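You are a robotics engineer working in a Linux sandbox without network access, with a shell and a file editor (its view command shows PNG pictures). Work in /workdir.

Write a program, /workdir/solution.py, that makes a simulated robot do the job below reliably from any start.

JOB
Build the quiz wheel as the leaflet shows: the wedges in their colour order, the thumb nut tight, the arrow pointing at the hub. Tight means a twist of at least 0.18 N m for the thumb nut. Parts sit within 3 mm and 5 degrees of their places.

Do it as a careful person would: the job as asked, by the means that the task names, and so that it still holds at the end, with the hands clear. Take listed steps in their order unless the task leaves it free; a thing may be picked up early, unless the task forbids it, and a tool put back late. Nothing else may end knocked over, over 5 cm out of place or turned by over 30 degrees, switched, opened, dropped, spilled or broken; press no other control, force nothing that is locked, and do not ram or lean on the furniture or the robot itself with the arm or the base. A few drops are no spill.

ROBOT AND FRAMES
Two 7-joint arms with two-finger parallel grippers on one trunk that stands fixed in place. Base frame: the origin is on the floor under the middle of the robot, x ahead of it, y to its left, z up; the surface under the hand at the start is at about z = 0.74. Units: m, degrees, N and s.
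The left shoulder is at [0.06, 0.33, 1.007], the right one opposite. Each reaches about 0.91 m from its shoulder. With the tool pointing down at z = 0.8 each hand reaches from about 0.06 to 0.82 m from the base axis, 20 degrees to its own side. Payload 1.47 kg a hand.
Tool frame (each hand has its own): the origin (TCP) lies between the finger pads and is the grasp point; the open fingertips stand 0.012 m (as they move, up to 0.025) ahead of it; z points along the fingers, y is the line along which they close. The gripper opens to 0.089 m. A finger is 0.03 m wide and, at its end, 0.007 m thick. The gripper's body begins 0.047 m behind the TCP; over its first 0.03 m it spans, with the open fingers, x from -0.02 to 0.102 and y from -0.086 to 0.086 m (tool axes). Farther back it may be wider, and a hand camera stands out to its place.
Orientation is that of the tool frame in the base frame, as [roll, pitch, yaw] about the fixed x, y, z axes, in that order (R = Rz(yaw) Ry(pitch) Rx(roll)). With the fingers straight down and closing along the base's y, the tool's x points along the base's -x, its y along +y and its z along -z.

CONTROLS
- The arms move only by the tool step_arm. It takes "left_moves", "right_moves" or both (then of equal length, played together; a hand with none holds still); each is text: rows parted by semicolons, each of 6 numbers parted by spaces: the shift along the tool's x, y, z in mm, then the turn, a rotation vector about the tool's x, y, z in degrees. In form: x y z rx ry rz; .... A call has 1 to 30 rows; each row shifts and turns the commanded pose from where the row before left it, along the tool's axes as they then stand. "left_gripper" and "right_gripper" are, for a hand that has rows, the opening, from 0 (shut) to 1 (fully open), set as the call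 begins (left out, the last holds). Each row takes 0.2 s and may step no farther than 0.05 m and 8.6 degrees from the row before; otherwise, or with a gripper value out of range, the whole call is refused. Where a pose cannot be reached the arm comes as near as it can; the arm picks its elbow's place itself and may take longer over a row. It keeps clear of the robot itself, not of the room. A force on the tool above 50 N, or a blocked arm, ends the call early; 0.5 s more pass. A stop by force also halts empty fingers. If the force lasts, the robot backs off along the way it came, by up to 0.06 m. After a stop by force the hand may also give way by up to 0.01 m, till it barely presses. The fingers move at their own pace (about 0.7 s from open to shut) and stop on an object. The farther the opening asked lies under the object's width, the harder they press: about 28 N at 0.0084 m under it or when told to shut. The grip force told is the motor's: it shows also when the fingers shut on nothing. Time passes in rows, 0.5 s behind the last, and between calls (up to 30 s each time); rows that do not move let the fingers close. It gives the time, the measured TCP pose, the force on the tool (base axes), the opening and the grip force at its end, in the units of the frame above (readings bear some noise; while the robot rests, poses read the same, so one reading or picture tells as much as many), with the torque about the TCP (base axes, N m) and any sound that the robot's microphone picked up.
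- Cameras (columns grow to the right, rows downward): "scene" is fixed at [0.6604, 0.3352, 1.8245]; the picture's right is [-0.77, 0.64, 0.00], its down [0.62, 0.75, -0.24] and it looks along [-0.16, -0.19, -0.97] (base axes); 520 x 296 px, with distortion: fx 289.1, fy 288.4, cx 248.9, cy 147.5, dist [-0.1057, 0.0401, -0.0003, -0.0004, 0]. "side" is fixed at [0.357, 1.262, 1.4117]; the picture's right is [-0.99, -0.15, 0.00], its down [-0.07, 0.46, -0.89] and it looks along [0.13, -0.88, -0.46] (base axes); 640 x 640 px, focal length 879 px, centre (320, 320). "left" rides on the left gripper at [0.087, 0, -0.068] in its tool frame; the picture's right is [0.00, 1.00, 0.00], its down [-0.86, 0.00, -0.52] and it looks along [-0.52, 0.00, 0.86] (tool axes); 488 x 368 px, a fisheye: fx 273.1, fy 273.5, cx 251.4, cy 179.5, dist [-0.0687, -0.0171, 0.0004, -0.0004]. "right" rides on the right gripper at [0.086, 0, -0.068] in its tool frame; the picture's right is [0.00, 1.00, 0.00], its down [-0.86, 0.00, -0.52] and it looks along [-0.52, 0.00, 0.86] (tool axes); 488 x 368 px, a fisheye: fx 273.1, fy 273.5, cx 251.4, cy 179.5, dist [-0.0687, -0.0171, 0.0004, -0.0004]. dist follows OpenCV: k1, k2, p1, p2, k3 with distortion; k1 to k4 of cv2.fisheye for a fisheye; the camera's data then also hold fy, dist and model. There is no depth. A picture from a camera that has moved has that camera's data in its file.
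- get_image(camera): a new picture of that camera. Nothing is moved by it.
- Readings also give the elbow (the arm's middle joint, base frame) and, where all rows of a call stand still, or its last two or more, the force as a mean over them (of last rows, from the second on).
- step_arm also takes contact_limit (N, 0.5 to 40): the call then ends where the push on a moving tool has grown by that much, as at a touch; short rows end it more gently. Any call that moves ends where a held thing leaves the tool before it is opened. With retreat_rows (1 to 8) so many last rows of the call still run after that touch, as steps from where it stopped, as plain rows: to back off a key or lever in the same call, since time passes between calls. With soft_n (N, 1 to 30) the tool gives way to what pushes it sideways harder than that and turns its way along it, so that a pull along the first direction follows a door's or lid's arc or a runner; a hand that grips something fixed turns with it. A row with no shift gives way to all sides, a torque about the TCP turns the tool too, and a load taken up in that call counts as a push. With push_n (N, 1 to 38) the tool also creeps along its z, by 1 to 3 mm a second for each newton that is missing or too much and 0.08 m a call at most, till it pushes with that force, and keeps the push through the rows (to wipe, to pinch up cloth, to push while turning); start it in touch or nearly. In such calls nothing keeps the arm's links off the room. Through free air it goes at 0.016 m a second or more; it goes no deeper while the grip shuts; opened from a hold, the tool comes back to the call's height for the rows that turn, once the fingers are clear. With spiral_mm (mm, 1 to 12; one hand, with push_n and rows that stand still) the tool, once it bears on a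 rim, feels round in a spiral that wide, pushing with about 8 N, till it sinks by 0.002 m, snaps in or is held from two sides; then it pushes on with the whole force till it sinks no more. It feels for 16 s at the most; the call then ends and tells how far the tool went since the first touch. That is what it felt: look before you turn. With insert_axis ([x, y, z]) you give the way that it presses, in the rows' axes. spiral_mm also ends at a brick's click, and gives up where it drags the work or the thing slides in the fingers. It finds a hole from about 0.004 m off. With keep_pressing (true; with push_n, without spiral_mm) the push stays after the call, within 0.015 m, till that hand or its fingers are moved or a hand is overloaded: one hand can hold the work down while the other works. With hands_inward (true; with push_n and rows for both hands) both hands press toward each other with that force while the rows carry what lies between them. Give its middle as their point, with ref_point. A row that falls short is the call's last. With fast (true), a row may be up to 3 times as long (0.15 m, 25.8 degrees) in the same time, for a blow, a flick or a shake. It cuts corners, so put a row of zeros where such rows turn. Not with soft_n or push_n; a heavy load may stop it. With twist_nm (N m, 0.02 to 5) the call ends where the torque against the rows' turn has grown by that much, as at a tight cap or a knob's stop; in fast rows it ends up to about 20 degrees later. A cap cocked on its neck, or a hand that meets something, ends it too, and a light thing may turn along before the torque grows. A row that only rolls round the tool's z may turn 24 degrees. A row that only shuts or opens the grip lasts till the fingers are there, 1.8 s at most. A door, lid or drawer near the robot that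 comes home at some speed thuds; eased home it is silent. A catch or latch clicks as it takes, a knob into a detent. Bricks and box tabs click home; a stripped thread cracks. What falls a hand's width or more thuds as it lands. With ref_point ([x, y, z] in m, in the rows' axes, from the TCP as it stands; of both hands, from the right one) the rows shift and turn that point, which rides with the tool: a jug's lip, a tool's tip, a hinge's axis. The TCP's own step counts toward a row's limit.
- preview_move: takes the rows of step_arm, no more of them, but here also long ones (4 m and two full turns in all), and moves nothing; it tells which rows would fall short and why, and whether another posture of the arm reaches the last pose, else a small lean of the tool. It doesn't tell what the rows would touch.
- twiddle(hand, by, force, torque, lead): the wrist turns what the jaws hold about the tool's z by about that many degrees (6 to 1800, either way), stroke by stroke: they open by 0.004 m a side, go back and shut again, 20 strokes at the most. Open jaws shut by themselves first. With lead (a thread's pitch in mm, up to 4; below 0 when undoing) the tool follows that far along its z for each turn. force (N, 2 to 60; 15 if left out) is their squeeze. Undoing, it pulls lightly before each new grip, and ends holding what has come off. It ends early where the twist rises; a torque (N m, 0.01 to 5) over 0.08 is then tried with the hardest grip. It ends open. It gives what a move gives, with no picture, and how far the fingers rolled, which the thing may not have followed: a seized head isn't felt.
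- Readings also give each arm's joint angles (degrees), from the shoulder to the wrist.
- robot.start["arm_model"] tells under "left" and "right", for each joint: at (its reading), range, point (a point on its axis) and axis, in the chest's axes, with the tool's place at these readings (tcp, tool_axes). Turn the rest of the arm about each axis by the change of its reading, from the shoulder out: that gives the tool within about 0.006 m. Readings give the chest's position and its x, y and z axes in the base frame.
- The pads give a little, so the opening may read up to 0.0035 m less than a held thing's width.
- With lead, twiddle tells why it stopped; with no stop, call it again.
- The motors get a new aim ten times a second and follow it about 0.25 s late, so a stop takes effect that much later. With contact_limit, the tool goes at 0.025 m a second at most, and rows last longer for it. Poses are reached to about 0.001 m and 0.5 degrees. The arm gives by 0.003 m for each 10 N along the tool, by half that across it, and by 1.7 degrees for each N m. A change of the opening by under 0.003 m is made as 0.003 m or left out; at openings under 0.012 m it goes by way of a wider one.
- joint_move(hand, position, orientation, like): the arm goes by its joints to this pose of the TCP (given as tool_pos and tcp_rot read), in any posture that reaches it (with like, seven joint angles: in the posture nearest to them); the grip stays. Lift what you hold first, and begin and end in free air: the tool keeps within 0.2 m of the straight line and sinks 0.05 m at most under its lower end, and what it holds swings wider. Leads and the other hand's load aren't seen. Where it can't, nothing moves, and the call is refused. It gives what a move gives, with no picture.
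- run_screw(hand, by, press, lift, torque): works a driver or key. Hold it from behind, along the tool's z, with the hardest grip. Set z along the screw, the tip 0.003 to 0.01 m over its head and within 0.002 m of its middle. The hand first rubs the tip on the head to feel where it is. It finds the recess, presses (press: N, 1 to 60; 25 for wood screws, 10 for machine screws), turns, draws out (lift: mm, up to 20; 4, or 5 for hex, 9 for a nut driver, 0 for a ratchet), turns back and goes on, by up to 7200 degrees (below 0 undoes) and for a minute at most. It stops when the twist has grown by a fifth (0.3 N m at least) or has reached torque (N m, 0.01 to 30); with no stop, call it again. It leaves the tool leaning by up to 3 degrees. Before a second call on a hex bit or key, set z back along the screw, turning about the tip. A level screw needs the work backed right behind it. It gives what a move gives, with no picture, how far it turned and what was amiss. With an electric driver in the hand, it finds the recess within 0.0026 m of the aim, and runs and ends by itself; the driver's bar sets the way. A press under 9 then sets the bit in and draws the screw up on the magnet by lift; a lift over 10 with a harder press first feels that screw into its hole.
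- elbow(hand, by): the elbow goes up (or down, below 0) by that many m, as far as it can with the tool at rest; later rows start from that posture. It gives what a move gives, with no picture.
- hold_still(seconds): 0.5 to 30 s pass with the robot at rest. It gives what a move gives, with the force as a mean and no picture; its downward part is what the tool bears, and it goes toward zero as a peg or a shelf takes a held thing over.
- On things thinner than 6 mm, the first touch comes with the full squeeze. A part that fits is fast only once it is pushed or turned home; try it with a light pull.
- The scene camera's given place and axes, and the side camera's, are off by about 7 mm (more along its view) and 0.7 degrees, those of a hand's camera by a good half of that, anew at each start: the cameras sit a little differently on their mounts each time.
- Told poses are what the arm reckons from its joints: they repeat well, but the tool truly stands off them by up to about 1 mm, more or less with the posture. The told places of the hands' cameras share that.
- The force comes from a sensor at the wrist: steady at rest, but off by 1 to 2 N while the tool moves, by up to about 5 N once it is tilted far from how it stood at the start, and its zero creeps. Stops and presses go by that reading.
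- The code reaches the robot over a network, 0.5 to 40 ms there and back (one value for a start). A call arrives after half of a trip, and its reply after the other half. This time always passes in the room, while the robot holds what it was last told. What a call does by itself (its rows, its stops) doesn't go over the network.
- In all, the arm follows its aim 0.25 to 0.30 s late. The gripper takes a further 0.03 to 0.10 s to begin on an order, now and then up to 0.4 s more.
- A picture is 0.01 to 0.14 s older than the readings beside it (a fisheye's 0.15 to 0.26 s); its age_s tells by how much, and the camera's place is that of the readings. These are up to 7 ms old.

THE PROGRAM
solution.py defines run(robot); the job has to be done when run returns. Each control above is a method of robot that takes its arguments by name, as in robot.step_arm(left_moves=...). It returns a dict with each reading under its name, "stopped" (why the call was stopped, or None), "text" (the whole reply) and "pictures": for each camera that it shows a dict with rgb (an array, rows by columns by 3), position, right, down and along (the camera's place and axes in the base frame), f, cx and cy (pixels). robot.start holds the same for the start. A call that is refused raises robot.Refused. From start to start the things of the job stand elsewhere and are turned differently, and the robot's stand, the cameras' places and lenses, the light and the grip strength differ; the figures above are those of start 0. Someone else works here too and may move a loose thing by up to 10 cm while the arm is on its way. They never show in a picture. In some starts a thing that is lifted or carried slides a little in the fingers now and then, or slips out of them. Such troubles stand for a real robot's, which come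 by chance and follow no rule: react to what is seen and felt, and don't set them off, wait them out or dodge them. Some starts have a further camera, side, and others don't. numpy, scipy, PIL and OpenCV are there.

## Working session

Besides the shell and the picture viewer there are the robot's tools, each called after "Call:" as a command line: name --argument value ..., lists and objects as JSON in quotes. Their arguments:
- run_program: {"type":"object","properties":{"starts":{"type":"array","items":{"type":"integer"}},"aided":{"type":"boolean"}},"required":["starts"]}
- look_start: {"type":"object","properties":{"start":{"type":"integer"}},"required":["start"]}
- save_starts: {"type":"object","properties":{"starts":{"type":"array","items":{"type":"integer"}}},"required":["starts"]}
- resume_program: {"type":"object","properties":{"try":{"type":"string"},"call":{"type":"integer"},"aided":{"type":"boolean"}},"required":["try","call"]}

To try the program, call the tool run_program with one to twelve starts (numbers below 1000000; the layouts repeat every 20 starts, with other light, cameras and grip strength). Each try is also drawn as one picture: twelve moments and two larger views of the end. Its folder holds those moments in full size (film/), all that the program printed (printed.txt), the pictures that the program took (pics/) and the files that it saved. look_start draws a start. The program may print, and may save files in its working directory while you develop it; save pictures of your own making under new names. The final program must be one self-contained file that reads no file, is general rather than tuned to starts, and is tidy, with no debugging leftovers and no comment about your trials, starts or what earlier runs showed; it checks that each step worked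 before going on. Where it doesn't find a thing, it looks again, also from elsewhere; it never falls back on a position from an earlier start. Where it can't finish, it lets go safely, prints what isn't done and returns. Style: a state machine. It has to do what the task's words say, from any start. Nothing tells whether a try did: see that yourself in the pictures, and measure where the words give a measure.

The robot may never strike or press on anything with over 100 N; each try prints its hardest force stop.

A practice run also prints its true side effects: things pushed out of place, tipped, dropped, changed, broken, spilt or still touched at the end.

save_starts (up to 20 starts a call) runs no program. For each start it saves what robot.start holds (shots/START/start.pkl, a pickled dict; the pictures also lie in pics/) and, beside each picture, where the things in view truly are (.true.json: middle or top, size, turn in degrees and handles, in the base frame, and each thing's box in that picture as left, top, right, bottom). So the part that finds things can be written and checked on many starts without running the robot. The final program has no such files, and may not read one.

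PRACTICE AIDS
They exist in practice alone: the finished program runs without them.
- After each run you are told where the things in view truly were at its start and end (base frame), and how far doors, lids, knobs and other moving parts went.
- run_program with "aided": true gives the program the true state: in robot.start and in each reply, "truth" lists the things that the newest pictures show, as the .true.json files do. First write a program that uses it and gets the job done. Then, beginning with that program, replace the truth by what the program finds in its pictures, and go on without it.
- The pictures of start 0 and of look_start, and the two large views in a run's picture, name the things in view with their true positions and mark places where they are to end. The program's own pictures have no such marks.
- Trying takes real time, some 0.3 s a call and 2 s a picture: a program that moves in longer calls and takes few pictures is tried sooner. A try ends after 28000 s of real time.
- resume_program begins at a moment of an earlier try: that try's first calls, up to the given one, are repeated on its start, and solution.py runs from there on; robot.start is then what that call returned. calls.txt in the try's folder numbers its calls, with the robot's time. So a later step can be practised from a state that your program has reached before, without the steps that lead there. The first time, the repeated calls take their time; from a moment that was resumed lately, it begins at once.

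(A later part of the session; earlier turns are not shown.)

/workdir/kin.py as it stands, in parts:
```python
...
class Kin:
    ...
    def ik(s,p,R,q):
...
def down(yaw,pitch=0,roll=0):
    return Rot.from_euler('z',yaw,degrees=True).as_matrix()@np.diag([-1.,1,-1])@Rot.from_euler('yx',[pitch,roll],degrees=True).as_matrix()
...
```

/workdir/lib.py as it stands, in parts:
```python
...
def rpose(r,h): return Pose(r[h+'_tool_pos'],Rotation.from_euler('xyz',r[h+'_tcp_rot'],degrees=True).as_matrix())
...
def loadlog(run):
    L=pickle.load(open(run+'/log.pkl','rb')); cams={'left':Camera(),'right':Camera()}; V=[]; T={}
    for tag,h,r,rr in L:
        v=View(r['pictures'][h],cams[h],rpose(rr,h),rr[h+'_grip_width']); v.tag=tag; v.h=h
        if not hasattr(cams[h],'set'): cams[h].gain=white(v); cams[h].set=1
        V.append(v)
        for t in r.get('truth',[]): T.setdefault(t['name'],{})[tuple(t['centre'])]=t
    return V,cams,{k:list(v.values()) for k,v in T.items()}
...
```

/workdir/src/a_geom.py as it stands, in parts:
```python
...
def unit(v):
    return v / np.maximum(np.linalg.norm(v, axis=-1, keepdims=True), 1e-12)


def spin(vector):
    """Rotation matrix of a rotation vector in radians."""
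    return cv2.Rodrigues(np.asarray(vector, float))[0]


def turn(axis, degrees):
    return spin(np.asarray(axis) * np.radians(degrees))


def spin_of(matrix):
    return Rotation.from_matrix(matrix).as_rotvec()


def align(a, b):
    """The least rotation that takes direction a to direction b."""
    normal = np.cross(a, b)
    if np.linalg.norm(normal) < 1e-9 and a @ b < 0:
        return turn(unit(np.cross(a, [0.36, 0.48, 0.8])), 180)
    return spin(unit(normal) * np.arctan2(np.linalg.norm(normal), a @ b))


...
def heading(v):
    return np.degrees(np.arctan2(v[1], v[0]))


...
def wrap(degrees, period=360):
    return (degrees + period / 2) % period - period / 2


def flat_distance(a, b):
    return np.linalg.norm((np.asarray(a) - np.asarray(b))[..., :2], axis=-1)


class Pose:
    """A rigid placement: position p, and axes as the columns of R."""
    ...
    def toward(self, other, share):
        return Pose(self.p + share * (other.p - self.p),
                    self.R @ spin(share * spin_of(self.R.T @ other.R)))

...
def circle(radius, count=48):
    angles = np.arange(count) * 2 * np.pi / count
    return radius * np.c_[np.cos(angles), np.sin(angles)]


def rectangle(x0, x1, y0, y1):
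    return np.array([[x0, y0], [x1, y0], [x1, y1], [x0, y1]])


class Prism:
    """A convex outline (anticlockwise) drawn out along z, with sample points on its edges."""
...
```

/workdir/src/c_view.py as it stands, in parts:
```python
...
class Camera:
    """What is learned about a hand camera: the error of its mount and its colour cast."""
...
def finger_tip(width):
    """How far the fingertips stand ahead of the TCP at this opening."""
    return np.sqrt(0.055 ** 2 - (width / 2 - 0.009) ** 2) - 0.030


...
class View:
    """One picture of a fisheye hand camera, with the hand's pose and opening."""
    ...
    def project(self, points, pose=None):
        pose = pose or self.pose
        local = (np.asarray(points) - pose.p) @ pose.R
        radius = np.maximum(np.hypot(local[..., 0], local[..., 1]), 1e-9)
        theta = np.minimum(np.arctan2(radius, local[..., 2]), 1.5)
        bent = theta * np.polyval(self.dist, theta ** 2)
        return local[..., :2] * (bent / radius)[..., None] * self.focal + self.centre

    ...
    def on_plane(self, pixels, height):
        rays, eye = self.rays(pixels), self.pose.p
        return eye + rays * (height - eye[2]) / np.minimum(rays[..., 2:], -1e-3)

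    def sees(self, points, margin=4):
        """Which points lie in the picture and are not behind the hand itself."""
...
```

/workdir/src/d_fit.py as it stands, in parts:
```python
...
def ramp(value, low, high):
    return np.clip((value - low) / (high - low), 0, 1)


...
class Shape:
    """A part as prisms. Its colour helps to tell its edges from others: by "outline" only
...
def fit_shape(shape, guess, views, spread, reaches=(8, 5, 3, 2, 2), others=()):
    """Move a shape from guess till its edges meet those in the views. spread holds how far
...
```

View /workdir/v/a.png

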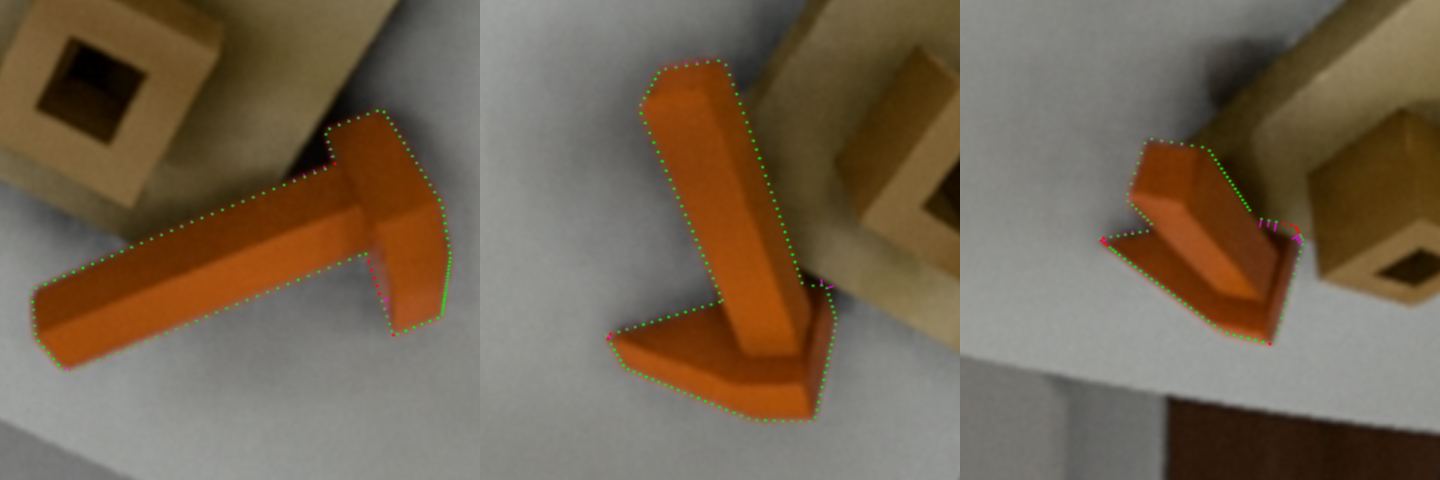

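View /workdir/v/b.png

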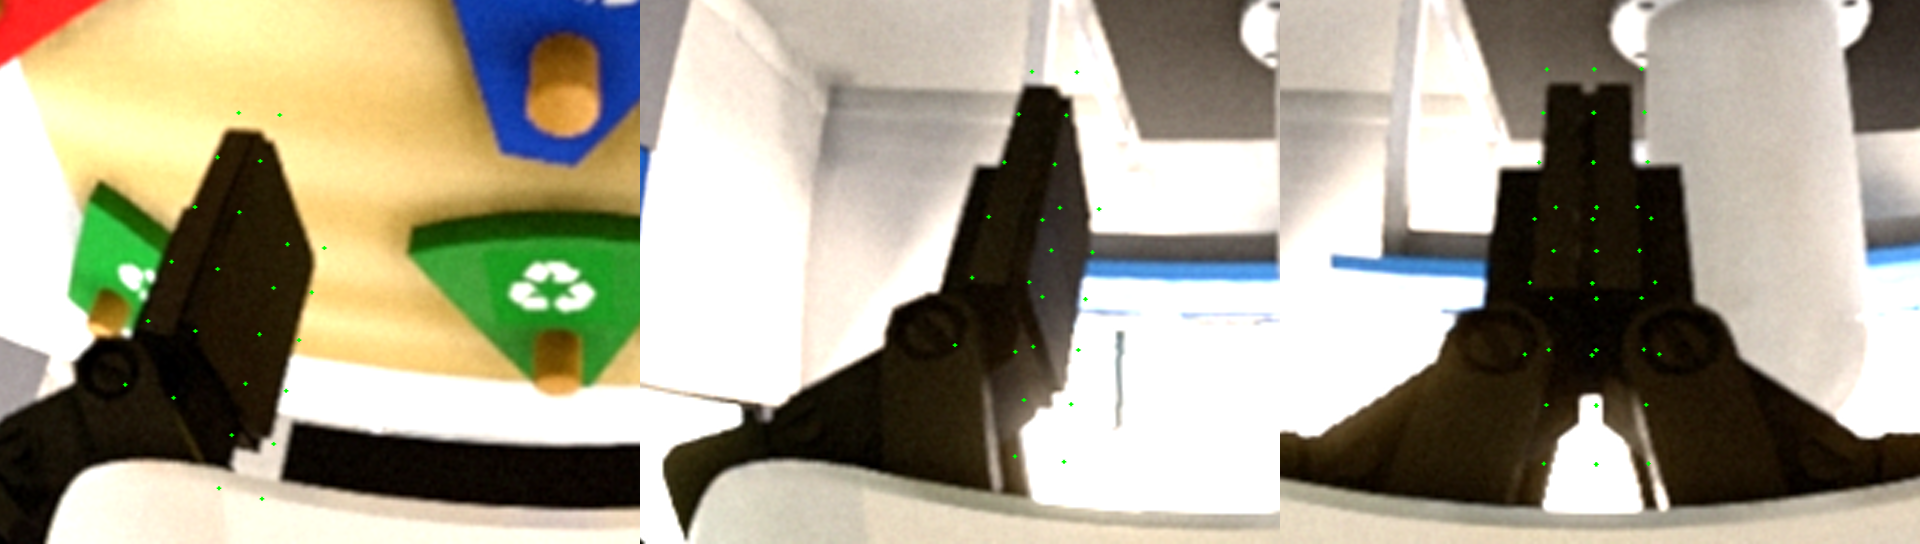

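```bash
cd /workdir
(cat kin.py | sed '/^if __name__/,$d'; cat <<'E'
import time
def pose(r,h):
    return np.array(r[h+'_tool_pos'],float), Rot.from_euler('xyz',r[h+'_tcp_rot'],degrees=True).as_matrix()
class B:
    def __init__(s,robot):
        s.robot=robot; s.r=robot.start; s.k={h:Kin(robot.start,h) for h in ('left','right')}
    def jm(s,h,p,R,q0=[0,10,0,100,0,70,0]):
        q,e=s.k[h].ik(np.array(p),R,q0)
        s.r=s.robot.joint_move(hand=h,position=list(p),orientation=list(Rot.from_matrix(R).as_euler('xyz',degrees=True)),like=list(q))
    def rows(s,h,p,R,step=0.04):
        p0,R0=pose(s.r,h); p=np.array(p,float)
        rv=Rot.from_matrix(R0.T@R).as_rotvec()
        n=int(max(1,np.ceil(np.linalg.norm(p-p0)/step),np.ceil(np.degrees(np.linalg.norm(rv))/8)))
        rows=[]
        for i in range(n):
            Ri=R0@Rot.from_rotvec(rv*i/n).as_matrix()
            rows.append(' '.join('%.4f'%v for v in list(Ri.T@(p-p0)/n*1000)+list(np.degrees(rv)/n)))
        return {h+'_moves':';'.join(rows)}
    def move(s,h,p,R,grip=None,step=0.04,**kw):
        a=s.rows(h,p,R,step)
        if grip is not None: a[h+'_gripper']=grip
        s.r=s.robot.step_arm(**a,**kw)
        p1,R1=pose(s.r,h)
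        print(h,p1,'err',np.round((p1-p)*1000,1),np.round(Rot.from_matrix(R.T@R1).as_rotvec(degrees=True),1),s.r['stopped'],s.r['time_s'],np.round(s.r[h+'_joint angles']),s.r[h+'_force'],s.r[h+'_grip_width'],s.r[h+'_elbow'])
def run(robot):
    b=B(robot); h='right'
    b.jm('left',[0.35,0.42,1.0],down(180))
    b.jm(h,[0.35,-0.33,0.95],down(180))
    for p in ([0.27,-0.33,0.865],[0.27,-0.33,0.78],[0.24,-0.33,0.865],[0.24,-0.33,0.775],[0.2,-0.33,0.775],[0.8,0,0.865]):
        t=time.time(); r=robot.preview_move(**b.rows(h,p,down(180))); print(p,{k:v for k,v in r.items() if k not in('truth','text')},time.time()-t)
    print(r['text'])
    b.move(h,[0.27,-0.33,0.865],down(180))
    b.move(h,[0.24,-0.33,0.865],down(180))
    b.move(h,[0.24,-0.33,0.80],down(180))
    b.move(h,[0.24,-0.33,0.80],down(90))
    b.move(h,[0.24,-0.33,0.80],down(40))
    b.move(h,[0.35,-0.33,0.95],down(100))
    b.jm(h,[0.48,0.0,0.95],down(180))
    for g in (0.0,0.2,0.55,1.0):
        b.move(h,[0.48,0.04,0.795],down(180),grip=g)
        b.move(h,[0.48,0.04,0.795],down(180),grip=g)
        b.move(h,[0.48,0.04,0.767],down(180),step=0.001 if g else 0.002,contact_limit=3)
        print([l for l in b.r['text'].split('\n') if not l.startswith(('left','right_','chest'))])
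        b.r=robot.hold_still(seconds=0.5); print(b.r['right_tool_pos'],b.r['right_mean force'])
    b.move(h,[0.48,0.04,0.80],down(180))
    for d in (0.0003,0.0006,0.0006,0.0012,0.0012,0.0002,0.0002):
        b.move(h,[0.48+d,0.04,0.80],down(180))
E
) > solution.py
```

```text
(no output)
```

Call:
run_program --starts '[8]'

```text
start 8: the program ran to its end; ended at 52 s after 39 calls; force stops 0; side effects: none; picture: runs/006_start8/film.png
truly, at the start (base frame, m): quiz wheel base middle [0.587, 0.067, 0.782], turned -87.0 degrees; bearing collar middle [0.569, -0.096, 0.758], turned 134.0 degrees; wheel dish middle [0.65, -0.242, 0.767], turned 90.0 degrees; blue wedge middle [0.707, 0.338, 0.761], turned -92.0 degrees; yellow wedge middle [0.707, 0.238, 0.761], turned -90.0 degrees; red wedge middle [0.456, 0.221, 0.76], turned 168.0 degrees; green wedge middle [0.511, 0.338, 0.761], turned -84.0 degrees; blue wedge middle [0.609, 0.338, 0.761], turned -99.0 degrees; yellow wedge middle [0.609, 0.238, 0.761], turned -93.0 degrees; red wedge middle [0.647, 0.464, 0.761], turned -138.0 degrees; green wedge middle [0.487, 0.532, 0.753], turned 164.0 degrees; hub disc middle [0.492, -0.202, 0.756], turned 90.0 degrees; arrow pointer middle [0.491, -0.081, 0.753], turned -58.0 degrees; thumb nut middle [0.492, -0.272, 0.76], turned 90.0 degrees; wedge board middle [0.61, 0.338, 0.744], turned -90.0 degrees; wheel parts board middle [0.61, -0.242, 0.758], turned -90.0 degrees
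truly, at the end (base frame, m): quiz wheel base middle [0.587, 0.067, 0.782], turned -87.0 degrees; bearing collar middle [0.569, -0.096, 0.758], turned 134.0 degrees; wheel dish middle [0.65, -0.242, 0.767], turned 90.0 degrees; blue wedge middle [0.707, 0.338, 0.761], turned -92.0 degrees; yellow wedge middle [0.707, 0.238, 0.761], turned -90.0 degrees; red wedge middle [0.456, 0.221, 0.76], turned 168.0 degrees; green wedge middle [0.511, 0.338, 0.761], turned -84.0 degrees; blue wedge middle [0.609, 0.338, 0.761], turned -99.0 degrees; yellow wedge middle [0.609, 0.238, 0.761], turned -93.0 degrees; red wedge middle [0.647, 0.464, 0.761], turned -138.0 degrees; green wedge middle [0.487, 0.532, 0.753], turned 164.0 degrees; hub disc middle [0.492, -0.202, 0.756], turned 90.0 degrees; arrow pointer middle [0.491, -0.081, 0.753], turned -58.0 degrees; thumb nut middle [0.492, -0.272, 0.76], turned 90.0 degrees; wheel parts board middle [0.61, -0.242, 0.758], turned -90.0 degrees; wedge board middle [0.61, 0.338, 0.744], turned -90.0 degrees
.6', "right joints allow a turn about the tool's z of: [170.0, -250.0]", "stopped in row 12 (right hand): the force on the tool changed by as much as was asked; the commanded pose now lies on the row's line, as far along as the tool got"]
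[0.4802, 0.0405, 0.7843] [0.04, -0.32, 0.55]
right [0.4798 0.0403 0.7949] err [-0.2  0.3 -0.1] [0.2 0.  0.1] None 39.0 [ 40.  30.   1. 107.  -1.  44.  42.] [-0.2, 0.3, -0.3] 0.0888 [0.205, -0.2061, 1.2359]
right [0.4804 0.0389 0.7948] err [ 0.4 -1.1 -0.2] [-0.3 -0.1  0.1] None 39.8 [ 40.  30.   1. 106.  -1.  44.  42.] [-0.3, 0.2, -0.3] 0.0888 [0.205, -0.205, 1.2352]
right [0.4801 0.0396 0.7738] err [ 0.1 -0.4  6.8] [ 0.1 -0.1  0.1] stopped in row 24 (right hand): the force on the tool changed by as much as was asked; the commanded pose now lies on the row's line, as far along as the tool got 45.0 [ 40.  32.   1. 107.  -1.  41.  42.] [0.0, 0.0, 0.3] 0.0888 [0.2121, -0.2001, 1.2281]
['time_s: 45.0', "right joints allow a turn about the tool's z of: [170.0, -250.0]", "stopped in row 24 (right hand): the force on the tool changed by as much as was asked; the commanded pose now lies on the row's line, as far along as the tool got"]
[0.4802, 0.0397, 0.7739] [-0.03, -0.02, 0.03]
right [0.4795 0.0393 0.7994] err [-0.5 -0.7 -0.6] [0.1 0.  0.1] None 46.9 [ 40.  29.   1. 107.  -1.  44.  42.] [0.0, -0.3, 0.2] 0.0888 [0.2032, -0.208, 1.238]
right [0.4803 0.0405 0.8002] err [0.  0.5 0.2] [-0.3 -0.2 -0.4] None 47.6 [ 40.  30.   1. 106.  -1.  45.  42.] [0.0, -0.2, 0.0] 0.0888 [0.204, -0.2069, 1.236]
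right [0.4816 0.04   0.8002] err [1.  0.  0.2] [0.1 0.  0.1] None 48.4 [ 40.  29.   1. 106.  -1.  44.  42.] [-0.2, -0.1, 0.0] 0.0888 [0.204, -0.2068, 1.2369]
right [0.4805 0.0404 0.8002] err [-0.1  0.4  0.2] [0.1 0.  0.1] None 49.2 [ 40.  29.   1. 106.  -1.  44.  42.] [-0.1, 0.2, -0.1] 0.0888 [0.204, -0.2068, 1.2369]
right [0.4806 0.0403 0.8002] err [-0.6  0.3  0.2] [0.1 0.  0.1] None 50.0 [ 40.  29.   1. 106.  -1.  44.  42.] [-0.1, 0.0, 0.0] 0.0888 [0.204, -0.2068, 1.2369]
right [0.4811 0.0389 0.8003] err [-0.1 -1.1  0.3] [0.1 0.  0.1] None 50.8 [ 40.  29.   1. 106.  -1.  44.  42.] [0.0, 0.2, 0.2] 0.0888 [0.204, -0.2081, 1.237]
right [0.4805 0.0404 0.7991] err [ 0.3  0.4 -0.9] [-0.4 -0.2 -0.4] None 51.6 [ 40.  30.   1. 106.  -1.  45.  42.] [-0.1, 0.1, 0.1] 0.0888 [0.2049, -0.2059, 1.2361]
right [0.4804 0.0404 0.8003] err [0.2 0.4 0.3] [0.1 0.  0.1] None 52.4 [ 40.  29.   1. 106.  -1.  44.  42.] [0.3, 0.2, 0.1] 0.0888 [0.204, -0.207, 1.2369]
```

```bash
cd /workdir; head -32 runs/006_start8/printed.txt | cut -c1-330 | sed 's/: the force on the tool changed.*tool got//'
```

```text
[0.27, -0.33, 0.865] {'stopped': None, 'every row is in reach': '', 'pictures': {}} 0.3334321975708008
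[0.27, -0.33, 0.78] {'stopped': None, 'every row is in reach': '', 'pictures': {}} 0.08823370933532715
[0.24, -0.33, 0.865] {'stopped': None, 'every row is in reach': '', 'pictures': {}} 0.11425995826721191
[0.24, -0.33, 0.775] {'stopped': None, 'every row is in reach': '', 'pictures': {}} 0.2070014476776123
[0.2, -0.33, 0.775] {'stopped': None, 'right hand would fall short': 'row 6 (row 6: joint 2, 4 at its end (1 is at the shoulder); short by 0.035 m and 0.0 degrees; another posture of the arm reaches the last pose)', 'pictures': {}} 0.2946510314941406
[0.8, 0, 0.865] {'stopped': None, 'right hand would fall short': 'row 13, 14, 15 (row 13: the arm is stretched; short by 0.025 m and 0.0 degrees; no clear posture reaches the last pose from here)', 'pictures': {}} 0.494065523147583
right hand would fall short: row 13, 14, 15 (row 13: the arm is stretched; short by 0.025 m and 0.0 degrees; no clear posture reaches the last pose from here)
right [ 0.2697 -0.3298  0.8651] err [-0.3  0.2  0.1] [-0.1  0.  -0. ] None 8.8 [ -0. -52.   0. 174.   0.  58.   0.] [-0.1, -0.1, -0.1] 0.0888 [-0.137, -0.3302, 1.23]
right [ 0.2401 -0.3306  0.8655] err [ 0.1 -0.6  0.5] [-0.1  0.1  0. ] None 9.6 [ -0. -64.   0. 178.   0.  66.  -0.] [0.3, 0.1, -0.2] 0.0888 [-0.1798, -0.33, 1.1831]
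right [ 0.2406 -0.3298  0.8003] err [0.6 0.2 0.3] [ 0.4 -0.2  0.1] None 11.0 [ 36. -68. -59. 181. -59.  68.  36.] [0.1, 0.1, 0.0] 0.0888 [-0.1269, -0.519, 1.1409]
right [ 0.2402 -0.3295  0.7998] err [ 0.2  0.5 -0.2] [ 0.1 -0.2 -0.3] None 14.0 [ 37. -70. -61. 181. -61.  70. 127.] [-0.1, 0.0, 0.0] 0.0888 [-0.1271, -0.5259, 1.13]
right [ 0.2398 -0.3298  0.7996] err [-0.2  0.2 -0.4] [ 0.1  0.1 -2.3] None 16.0 [ 36. -70. -60. 181. -61.  69. 175.] [0.0, 0.1, -0.4] 0.0888 [-0.1271, -0.5238, 1.1341]
right [ 0.3494 -0.3344  0.9501] err [-0.6 -4.4  0.1] [ 0.  -0.1  2.4] None 18.2 [ 70. -67. -52. 147. -47.  89. 127.] [0.2, 0.0, -0.3] 0.0888 [0.0098, -0.587, 1.1489]
right [0.4802 0.0395 0.7958] err [ 0.2 -0.5  0.8] [ 0.  -0.1  0.2] None 22.3 [ 40.  30.   1. 106.  -1.  44.  42.] [0.0, 0.1, 0.2] 0.0 [0.2051, -0.2058, 1.2359]
right [0.4802 0.04   0.7954] err [0.2 0.  0.4] [-0.2  0.4 -0.3] None 23.1 [ 41.  30.   1. 107.  -1.  44.  42.] [0.2, 0.0, 0.0] 0.0 [0.2041, -0.206, 1.236]
right [0.4798 0.0396 0.7858] err [-0.2 -0.4 18.8] [-0.1  0.1 -0.1] stopped in row 7 (right hand) 25.1 [ 40.  31.   1. 107.  -1.  42.  42.] [-0.1, 0.0, 0.6] 0.0 [0.2073, -0.2029, 1.2319]
['time_s: 25.1', "right joints allow a turn about the tool's z of: [170.0, -250.0]", "stopped in row 7 (right hand)"]
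[0.4798, 0.0394, 0.7858] [-0.22, -0.18, 0.37]
right [0.4802 0.0406 0.7948] err [ 0.2  0.6 -0.2] [-0.1  0.2 -0.1] None 27.4 [ 40.  30.   1. 106.  -1.  44.  42.] [-0.1, 0.1, 0.2] 0.018 [0.2049, -0.205, 1.2351]
right [0.4798 0.0394 0.7948] err [-0.2 -0.6 -0.2] [-0.  -0.3 -0.1] None 28.2 [ 40.  30.   1. 106.  -1.  44.  42.] [0.2, 0.3, 0.1] 0.018 [0.2051, -0.206, 1.235]
right [0.4801 0.0399 0.7866] err [ 0.1 -0.1 19.6] [-0.  -0.3 -0.1] stopped in row 11 (right hand) 31.0 [ 40.  31.   1. 106.  -1.  43.  42.] [0.0, -0.4, 0.6] 0.018 [0.2082, -0.204, 1.2319]
['time_s: 31.0', "right joints allow a turn about the tool's z of: [170.0, -250.0]", "stopped in row 11 (right hand)"]
[0.4802, 0.0399, 0.7867] [0.07, -0.19, 0.4]
right [0.4795 0.0393 0.7951] err [-0.5 -0.7  0.1] [-0.1  0.2  0.1] None 32.8 [ 40.  30.   1. 107.  -1.  44.  42.] [0.3, 0.2, -0.2] 0.0489 [0.204, -0.2061, 1.2362]
right [0.48   0.0406 0.795 ] err [0.  0.6 0. ] [-0.1  0.2  0.1] None 33.6 [ 40.  30.   1. 106.  -1.  44.  42.] [0.2, 0.2, -0.2] 0.0489 [0.204, -0.205, 1.2351]
right [0.4802 0.0405 0.7843] err [ 0.2  0.5 17.3] [0.1 0.  0.1] stopped in row 12 (right hand) 36.6 [ 40.  31.   1. 107.  -1.  42.  42.] [-0.1, -0.2, 0.7] 0.0492 [0.208, -0.203, 1.232]
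['time_s: 36.6', "right joints allow a turn about the tool's z of: [170.0, -250.0]", "stopped in row 12 (right hand)"]
[0.4802, 0.0405, 0.7843] [0.04, -0.32, 0.55]
right [0.4798 0.0403 0.7949] err [-0.2  0.3 -0.1] [0.2 0.  0.1] None 39.0 [ 40.  30.   1. 107.  -1.  44.  42.] [-0.2, 0.3, -0.3] 0.0888 [0.205, -0.2061, 1.2359]
right [0.4804 0.0389 0.7948] err [ 0.4 -1.1 -0.2] [-0.3 -0.1  0.1] None 39.8 [ 40.  30.   1. 106.  -1.  44.  42.] [-0.3, 0.2, -0.3] 0.0888 [0.205, -0.205, 1.2352]
right [0.4801 0.0396 0.7738] err [ 0.1 -0.4  6.8] [ 0.1 -0.1  0.1] stopped in row 24 (right hand) 45.0 [ 40.  32.   1. 107.  -1.  41.  42.] [0.0, 0.0, 0.3] 0.0888 [0.2121, -0.2001, 1.2281]
['time_s: 45.0', "right joints allow a turn about the tool's z of: [170.0, -250.0]", "stopped in row 24 (right hand)"]
```

```bash
cd /workdir
cat > src/b_arm.py <<'E'


# ---------------------------------------------------------------- the arms

class Setback(Exception):
    """A step did not work out; the state machine may try it again."""


class Dropped(Setback):
    """The held part has left the fingers."""


FULL_OPENING = 0.089
STILL = "0 0 0 0 0 0"
DOWN = np.diag([1.0, -1.0, -1.0])


def hand_axes(yaw, lean=0.0):
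    """Fingers down with the camera toward yaw; lean swings the fingertips that way too."""
    return turn(Z, yaw) @ DOWN @ turn(Y, lean)


class Rig:
    """The robot and its newest readings."""

    def __init__(self, robot):
        self.robot, self.reading = robot, robot.start

    def call(self, control, **arguments):
        try:
            self.reading = getattr(self.robot, control)(**arguments)
        except self.robot.Refused as refusal:
            raise Setback(f"{control} was refused: {refusal}") from refusal
        return self.reading.get("stopped") or ""


class Arm:
    """One arm: its kinematics, its moves and its camera."""

    def __init__(self, rig, hand):
        self.rig, self.hand, self.camera = rig, hand, Camera()
        start = rig.robot.start
        model = start["arm_model"][hand]
        chest = Pose(start["chest position"], np.array(start["chest axes"]).T)
        self.zero, self.limits = np.array(model["at"]), np.array(model["range"])
        self.pivots = chest(model["point"])
        self.axes = unit(np.array(model["axis"]) @ chest.R.T)
        self.zero_tool = chest @ Pose(model["tcp"], np.array(model["tool_axes"]).T)
        self.shoulder = self.pivots[0]
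        self.side = np.sign(self.shoulder[1])
        self.resync()

    def read(self, name):
        return np.array(self.rig.reading[f"{self.hand}_{name}"], float)

    @property
    def tool(self):
        axes = Rotation.from_euler("xyz", self.read("tcp_rot"), degrees=True).as_matrix()
        return Pose(self.read("tool_pos"), axes)

    @property
    def width(self):
        return float(self.read("grip_width"))

    def bearing(self, point):
        return heading(np.asarray(point) - self.shoulder)

    def forward(self, joints):
        link, pivots, axes = Pose(), [], []
        for pivot, axis, change in zip(self.pivots, self.axes, joints - self.zero):
            pivots.append(link(pivot))
            axes.append(link.R @ axis)
            rotation = turn(axis, change)
            link = link @ Pose(pivot - rotation @ pivot, rotation)
        return link @ self.zero_tool, np.array(pivots), np.array(axes)

    def posture(self, goal):
        """Elbow-up joint angles for a tool pose, or None if it is out of easy reach."""
        first = -self.side * self.bearing(goal.p)
        joints = np.array([first, 10, 5, 110, 0, 60, self.side * self.roll(goal)], float)
        low, high = self.limits.T.copy()
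        low[3], low[6], high[6] = 32, -400, 400
        for count in range(60):
            tool, pivots, axes = self.forward(joints)
            error = np.r_[goal.p - tool.p, 0.3 * spin_of(goal.R @ tool.R.T)]
            if np.linalg.norm(error) < 5e-4 and count > 5:
                joints[6] = wrap(joints[6])
                return joints if abs(joints[6]) < 155 and abs(joints[2]) < 75 else None
            jacobian = np.vstack([np.cross(axes, tool.p - pivots).T, 0.3 * axes.T])
            if joints[3] >= high[3] and count > 5:
                jacobian[:, 3] = 0
            inverse = jacobian.T @ np.linalg.inv(jacobian @ jacobian.T + 1e-4 * np.eye(6))
            step = np.degrees(inverse @ error)
            joints = np.clip(joints + step * min(1, 20 / np.abs(step).max()), low, high)
        return None

    def roll(self, pose):
        """How far the camera is turned from pointing away from the shoulder."""
        upright = align(pose.R[:, 2], -Z) @ pose.R
        return wrap(heading(upright[:, 0]) - self.bearing(pose.p))

    def line(self, start, goal, step):
        """Poses along a straight line, rolling the way round that the last joint allows."""
        leans = [spin_of(align(-Z, pose.R[:, 2])) for pose in (start, goal)]
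        yaws = [self.bearing(pose.p) + self.roll(pose) for pose in (start, goal)]
        if start.gap(goal)[1] < 20:
            yaws[1] = yaws[0] + wrap(yaws[1] - yaws[0])
        degrees = abs(yaws[1] - yaws[0]) + np.degrees(np.linalg.norm(leans[1] - leans[0]))
        count = int(max(1, np.ceil(start.gap(goal)[0] / step), np.ceil(degrees / 8)))
        return [Pose(start.p + s * (goal.p - start.p),
                     spin(leans[0] + s * (leans[1] - leans[0]))
                     @ hand_axes(yaws[0] + s * (yaws[1] - yaws[0])))
                for s in np.arange(1, count + 1) / count]

    def resync(self):
        """Take the measured pose for the commanded one."""
        self.aim, self.samples = self.tool, 1

    def step(self, rows, opening=None, **options):
        arguments = {f"{self.hand}_moves": ";".join(rows), **options}
        if opening is not None:
            arguments[f"{self.hand}_gripper"] = float(np.clip(opening / FULL_OPENING, 0, 1))
        return self.rig.call("step_arm", **arguments)

    def follow(self, poses, opening=None, **options):
        """Go through the poses. Gives the reason if the robot stopped on the way."""
        for first in range(0, len(poses), 28):
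            rows = []
            for pose in poses[first:first + 28]:
                move = self.aim.inverse() @ pose
                rows.append(" ".join(f"{value:.4f}" for value in
                                     np.r_[move.p * 1000, np.degrees(spin_of(move.R))]))
                self.aim = pose
            stopped = self.step(rows + [STILL], opening, **options)
            distance, angle = self.aim.gap(self.tool)
            if stopped or distance > 0.004 or angle > 2.5:
                self.resync()
                return stopped or "the arm fell short"
            if np.linalg.norm(self.read("force")) < 4:
                self.samples = min(self.samples + 1, 5)
                self.aim = self.aim.toward(self.tool, 1 / self.samples)
        return ""

    def go(self, *goals, opening=None, step=0.035):
        """Move through free air, by straight lines from goal to goal."""
        poses = [self.aim]
        for goal in goals:
            poses += self.line(poses[-1], goal, step)
        stopped = self.follow(poses[1:], opening)
        if stopped:
            raise Setback(f"{self.hand} hand: {stopped}")

    def feel(self, goal, force, step=0.0015):
        """Move slowly toward goal till the hand meets something; tells whether it did."""
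        return bool(self.follow(self.line(self.aim, goal, step), contact_limit=force))

    def set_opening(self, opening):
        self.step([STILL] * 3, opening)

    def raise_elbow(self):
        joints = self.read("joint angles")
        if abs(joints[2]) > 20 and flat_distance(self.tool.p, self.shoulder) > 0.25:
            self.rig.call("elbow", hand=self.hand, by=0.2)
            self.resync()

    def swing_to(self, goal):
        """Go by the joints, high above the table, into the elbow-up posture."""
        orientation = Rotation.from_matrix(goal.R).as_euler("xyz", degrees=True)
        stopped = self.rig.call("joint_move", hand=self.hand, position=goal.p.tolist(),
                                orientation=orientation.tolist(),
                                like=self.posture(goal).tolist())
        self.resync()
        if stopped:
            raise Setback(f"{self.hand} arm: {stopped}")

    def look(self):
        self.rig.call("hold_still", seconds=0.5)
        picture = self.rig.robot.get_image(camera=self.hand)["pictures"][self.hand]
        return View(picture, self.camera, self.tool, self.width)
E
cat > src/e_parts.py <<'E'


# ---------------------------------------------------------------- the parts

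def ring(radius, bore, height, colour, edges):
    """A ring whose origin is the middle of its underside."""
    return Shape([Prism(circle(radius, 40), 0, height), Prism(circle(bore, 20), 0, height, hole=True)],
                 colour, edges)


def wedge_outline():
    inner, outer, gap, half = 0.021, 0.095, 0.00038, np.radians(22.5)
    arc = np.linspace(-1, 1, 9) * (half - np.arcsin(gap / outer))
    y = inner * np.tan(half) - gap / np.cos(half)
    outline = np.vstack([[inner, -y], outer * np.c_[np.cos(arc), np.sin(arc)], [inner, y]])
    return outline - [KNOB_RADIUS, 0]


WEDGE_ORDER = ("green", "red", "yellow", "blue") * 2    # anticlockwise, from the arrow's left

BASE_HEIGHT = 0.022
SHOULDER_HEIGHT, STUD_HEIGHT = 0.0425, 0.0615           # of the axle, above the base
SOCKET_DISTANCE, SOCKET_DEPTH = 0.122, 0.016
BOARD_HEIGHT = 0.012
COLLAR_HEIGHT, DISC_HEIGHT, NUT_HEIGHT = 0.012, 0.009, 0.016
DISH_FLOOR, DISH_RIM, HUB_HEIGHT = 0.004, 0.014, 0.030
KNOB_RADIUS = 0.0495                                    # from the axle to a seated wedge's knob
WEDGE_HEIGHT, KNOB_HEIGHT = 0.010, 0.026
HEAD_BOTTOM, ARROW_HEIGHT = 0.062, 0.074

# The base's origin is at the axle's foot, with x toward the socket.
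BASE_OUTLINE = rectangle(-0.115, 0.145, -0.085, 0.085)
BASE = Shape([Prism(BASE_OUTLINE, -BASE_HEIGHT, 0, step=0.004),
              Prism(rectangle(-0.006, 0.006, -0.006, 0.006) + [SOCKET_DISTANCE, 0], -0.01, 0,
                    hole=True)],
             "wood", "top", caps=[Prism(circle(0.007, 12), 0, STUD_HEIGHT)])
COLLAR = ring(0.015, 0.0072, COLLAR_HEIGHT, "pale", "top")
DISC = ring(0.0229, 0.0046, DISC_HEIGHT, "pale", "top")
NUT = Shape([Prism(circle(0.0157, 40), 0.004, NUT_HEIGHT),
             Prism(circle(0.004, 16), 0, NUT_HEIGHT, hole=True)], "orange", "all")
DISH = Shape([Prism(circle(0.0998, 120), 0, DISH_RIM, step=0.005)], "black", "outline",
             caps=[Prism(circle(0.020, 20), 0, HUB_HEIGHT)])
# A wedge's origin is under its knob, with x toward its rim.
WEDGES = {colour: Shape([Prism(wedge_outline(), 0, WEDGE_HEIGHT, step=0.0025)], colour, "outline",
                        caps=[Prism(circle(0.0068, 12), WEDGE_HEIGHT, KNOB_HEIGHT)])
          for colour in WEDGE_ORDER}
# The arrow's origin is the foot of its post, with x toward its point.
HEAD_OUTLINE = np.array([[-8, -14], [6, -14], [42, 0], [6, 14], [-8, 14]]) / 1000
ARROW = Shape([Prism(rectangle(-0.006, 0.006, -0.006, 0.006), 0, HEAD_BOTTOM),
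               Prism(HEAD_OUTLINE, HEAD_BOTTOM, ARROW_HEIGHT)], "orange", "outline")
E
cat > src/f_find.py <<'E'


# ---------------------------------------------------------------- finding the parts

def balance_colours(view):
    """Set the camera's colour gains so that the table reads grey."""
    brightest, darkest = view.raw.max(2), view.raw.min(2)
    pale = view.raw[(brightest > 70) & (brightest < 250) & (darkest > 0.75 * brightest)]
    if len(pale) > 1000:
        view.camera.gain = 1 / np.median(pale / pale.mean(1, keepdims=True), 0)
        view.maps.clear()


class Chart:
    """A view spread out on a level plane; its columns run along x and its rows along y."""

    def __init__(self, view, height, cell, reach=0.45):
        self.view, self.cell = view, cell
        middle = view.on_plane(view.centre, height)
        steps = np.arange(-reach, reach, cell)
        self.points = middle + steps[None, :, None] * X + steps[:, None, None] * Y
        self.pixels = view.project(self.points)
        coarse = self.points[::4, ::4]
        seen = view.sees(coarse.reshape(-1, 3)).reshape(coarse.shape[:2])
        seen &= flat_distance(coarse, view.pose.p) < 1.8 * (view.pose.p[2] - height)
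        self.seen = np.kron(seen, np.ones((4, 4), np.float32))[:len(steps), :len(steps)]

    def sample(self, name):
        return self.view.sample(name, self.pixels)

    def stencil(self, outline, yaw, band):
        """Masks of the bands just inside and just outside an outline."""
        half = int((np.linalg.norm(outline, axis=1).max() + band) / self.cell) + 2
        mask = np.zeros((2 * half + 1,) * 2, np.uint8)
        corners = outline @ turn(Z, yaw)[:2, :2].T / self.cell + half
        cv2.fillPoly(mask, [np.round(corners * 16).astype(np.int32)], 1, shift=4)
        depth = (ndimage.distance_transform_edt(mask) - ndimage.distance_transform_edt(1 - mask))
        return [((sign * depth > 0) & (sign * depth <= band / self.cell + 0.5)).astype(np.float32)
                for sign in (1, -1)]

    def mean(self, image, mask):
        """The image's mean under the mask at every place, and the share of the mask in view."""
        share = cv2.filter2D(self.seen, -1, mask / mask.sum(), borderType=cv2.BORDER_CONSTANT)
        total = cv2.filter2D(image * self.seen, -1, mask / mask.sum(), borderType=cv2.BORDER_CONSTANT)
        return total / np.maximum(share, 0.05), share

    def peaks(self, score, least, apart, count=6):
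        score, found = score.copy(), []
        while len(found) < count and score.max() > least:
            index = np.unravel_index(np.argmax(score), score.shape)
            found.append(index)
            score[flat_distance(self.points, self.points[index]) < apart] = -1
        return found

    def match(self, colour, outline, yaws, band, least, apart):
        """Level poses at which the outline has the colour inside it and none around it."""
        image, scores = self.sample(colour), []
        for yaw in yaws:
            (inside, share), (outside, _) = [self.mean(image, mask)
                                             for mask in self.stencil(outline, yaw, band)]
            scores.append((inside - outside) * ramp(share, 0.3, 0.8))
        best = np.argmax(scores, 0)
        return [Pose(self.points[index], turn(Z, yaws[best[index]]))
                for index in self.peaks(np.max(scores, 0), least, apart)]


def level(shift, height, yaw):
    """The spread for fitting something that lies level."""
    return [shift, shift, height, 0.01, 0.01, yaw]


def find_base(view, table):
    """The base's pose, with the socket telling its ends apart; None if it is not in view."""
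    middle = BASE_OUTLINE.mean(0)
    chart = Chart(view, table + BASE_HEIGHT, 0.003)
    best = None
    for guess in chart.match("wood", BASE_OUTLINE - middle, range(-90, 90, 4), 0.012, 0.45, 0.08):
        for half_turn in (0, 180):
            pose = guess @ Pose(R=turn(Z, half_turn)) @ Pose(-np.r_[middle, 0])
            fit = fit_shape(BASE, pose, [view], level(0.01, 0.01, 5))
            spots = fit.pose(np.c_[np.vstack([[0, 0], circle(0.014, 8)]) + [SOCKET_DISTANCE, 0],
                                   np.zeros(9)])
            shade = view.sample("rgb", view.project(spots)).max(1)
            socket = view.sees(spots[:1])[0] and shade[0] < 0.75 * np.median(shade[1:])
            if socket and fit.support > (best.support if best else 0.6) and fit.count > 110:
                best = fit
    return best and best.pose
E
cat > dev_hook.py <<'E'


import pickle as _pk, time as _time
_LOG=[]; _TAG=['']
_look=Arm.look
def _dev_look(self):
    self.rig.call("hold_still", seconds=0.5)
    r=self.rig.robot.get_image(camera=self.hand)
    _LOG.append((_TAG[0],self.hand,r,{k:v for k,v in self.rig.reading.items() if k not in('text','truth')},self.camera.error.copy(),self.camera.gain.copy()))
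    v=View(r["pictures"][self.hand], self.camera, self.tool, self.width); v.index=len(_LOG)-1
    return v
Arm.look=_dev_look
def _dump(): _pk.dump(_LOG,open('log.pkl','wb'))
E
sed -i 's/for tag,h,r,rr in L:/for tag,h,r,rr,*more in L:/; s/v.tag=tag; v.h=h/v.tag=tag; v.h=h; v.more=more; v.truth=r.get("truth",[])/' lib.py
cat > t1.py <<'E'
exec(open('lib.py').read())
import time
for s in range(20):
    d=pickle.load(open(f'shots/{s}/start.pkl','rb')); h='right'
    v=View(d['pictures'][h],Camera(),rpose(d,h),0.0887); balance_colours(v)
    t=time.time(); p=find_base(v,0.74)
    T=[t for t in json.load(open(f'shots/{s}/pics/000_scene.true.json'))['things']+json.load(open(f'shots/{s}/pics/000_side.true.json'))['things'] if 'base' in t['name']][0]
    print(s, p and ((p([.015,0,.02])-T['centre'])*1000, round(wrap(p.yaw-T['yaw']-90),1)), round(time.time()-t,1))
class R: start=d
a=Arm(Rig(R),'right'); l=Arm(Rig(R),'left')
for arm,p,yaw in ((a,[.4,-.1,.9],100),(a,[.24,-.33,.78],0),(a,[.24,-.31,.76],90),(a,[.7,.07,.82],0),(l,[.7,.07,.82],0),(l,[.5,0,.82],90)):
    t=time.time(); print(arm.posture(Pose(p,hand_axes(yaw))),arm.roll(Pose(p,hand_axes(yaw))),time.time()-t)
E
python3 t1.py
```

```text
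0 (array([-6.37, -3.14,  3.53]), np.float64(0.2)) 7.2
1 (array([  4.78,   3.36, -11.68]), np.float64(-0.4)) 6.2
2 (array([ 2.18, -0.78, -4.41]), np.float64(0.6)) 6.2
3 (array([ 1.06, -0.93, -3.39]), np.float64(0.2)) 6.7
4 (array([-7.75,  1.41, -1.76]), np.float64(-0.6)) 5.9
5 (array([0.13, 3.43, 2.62]), np.float64(-0.3)) 6.6
6 (array([-1.3 ,  0.09,  4.33]), np.float64(-0.2)) 5.9
7 (array([-3.21,  0.27, -7.06]), np.float64(-0.6)) 5.9
8 (array([-2.13,  0.75, -6.77]), np.float64(-0.9)) 6.2
9 (array([ 3.28,  0.88, -2.41]), np.float64(0.5)) 5.6
10 (array([-3.19,  1.47, -4.74]), np.float64(-0.6)) 6.7
11 (array([-8.61,  1.54, -1.23]), np.float64(-0.3)) 6.1
12 (array([ 5.77, -2.18,  1.6 ]), np.float64(-0.6)) 6.1
13 (array([ 0.72,  0.51, -0.64]), np.float64(0.1)) 6.0
14 (array([-3.91,  1.04, -0.21]), np.float64(-0.4)) 6.4
15 (array([-9.16, -2.89,  8.7 ]), np.float64(-0.7)) 7.3
16 None 6.3
17 (array([-0.36, -1.07, -5.84]), np.float64(0.1)) 6.3
18 (array([ 0.88,  0.04, -0.47]), np.float64(-0.2)) 6.5
19 (array([-3.53,  4.67, -1.39]), np.float64(-0.1)) 6.0
[ 31.35  -6.24   2.68 135.58   0.38  50.65 -66.21] 65.90369168493544 0.031983137130737305
[-39.79 -68.13  70.33 181.    70.68  67.83 -40.77] -0.02420930339945926 0.030209779739379883
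[ -33.68  -53.37   72.43  181.     73.12   53.1  -124.83] 83.63128076946685 0.02460956573486328
None -32.01558797579099 0.0990743637084961
[20.91 54.98  2.22 58.55 -1.99 66.5  22.96] 22.09948896979978 0.012075662612915039
[ 34.71  25.57   2.36 108.41  -1.42  46.04 127.8 ] 126.85531485676898 0.01318812370300293
```

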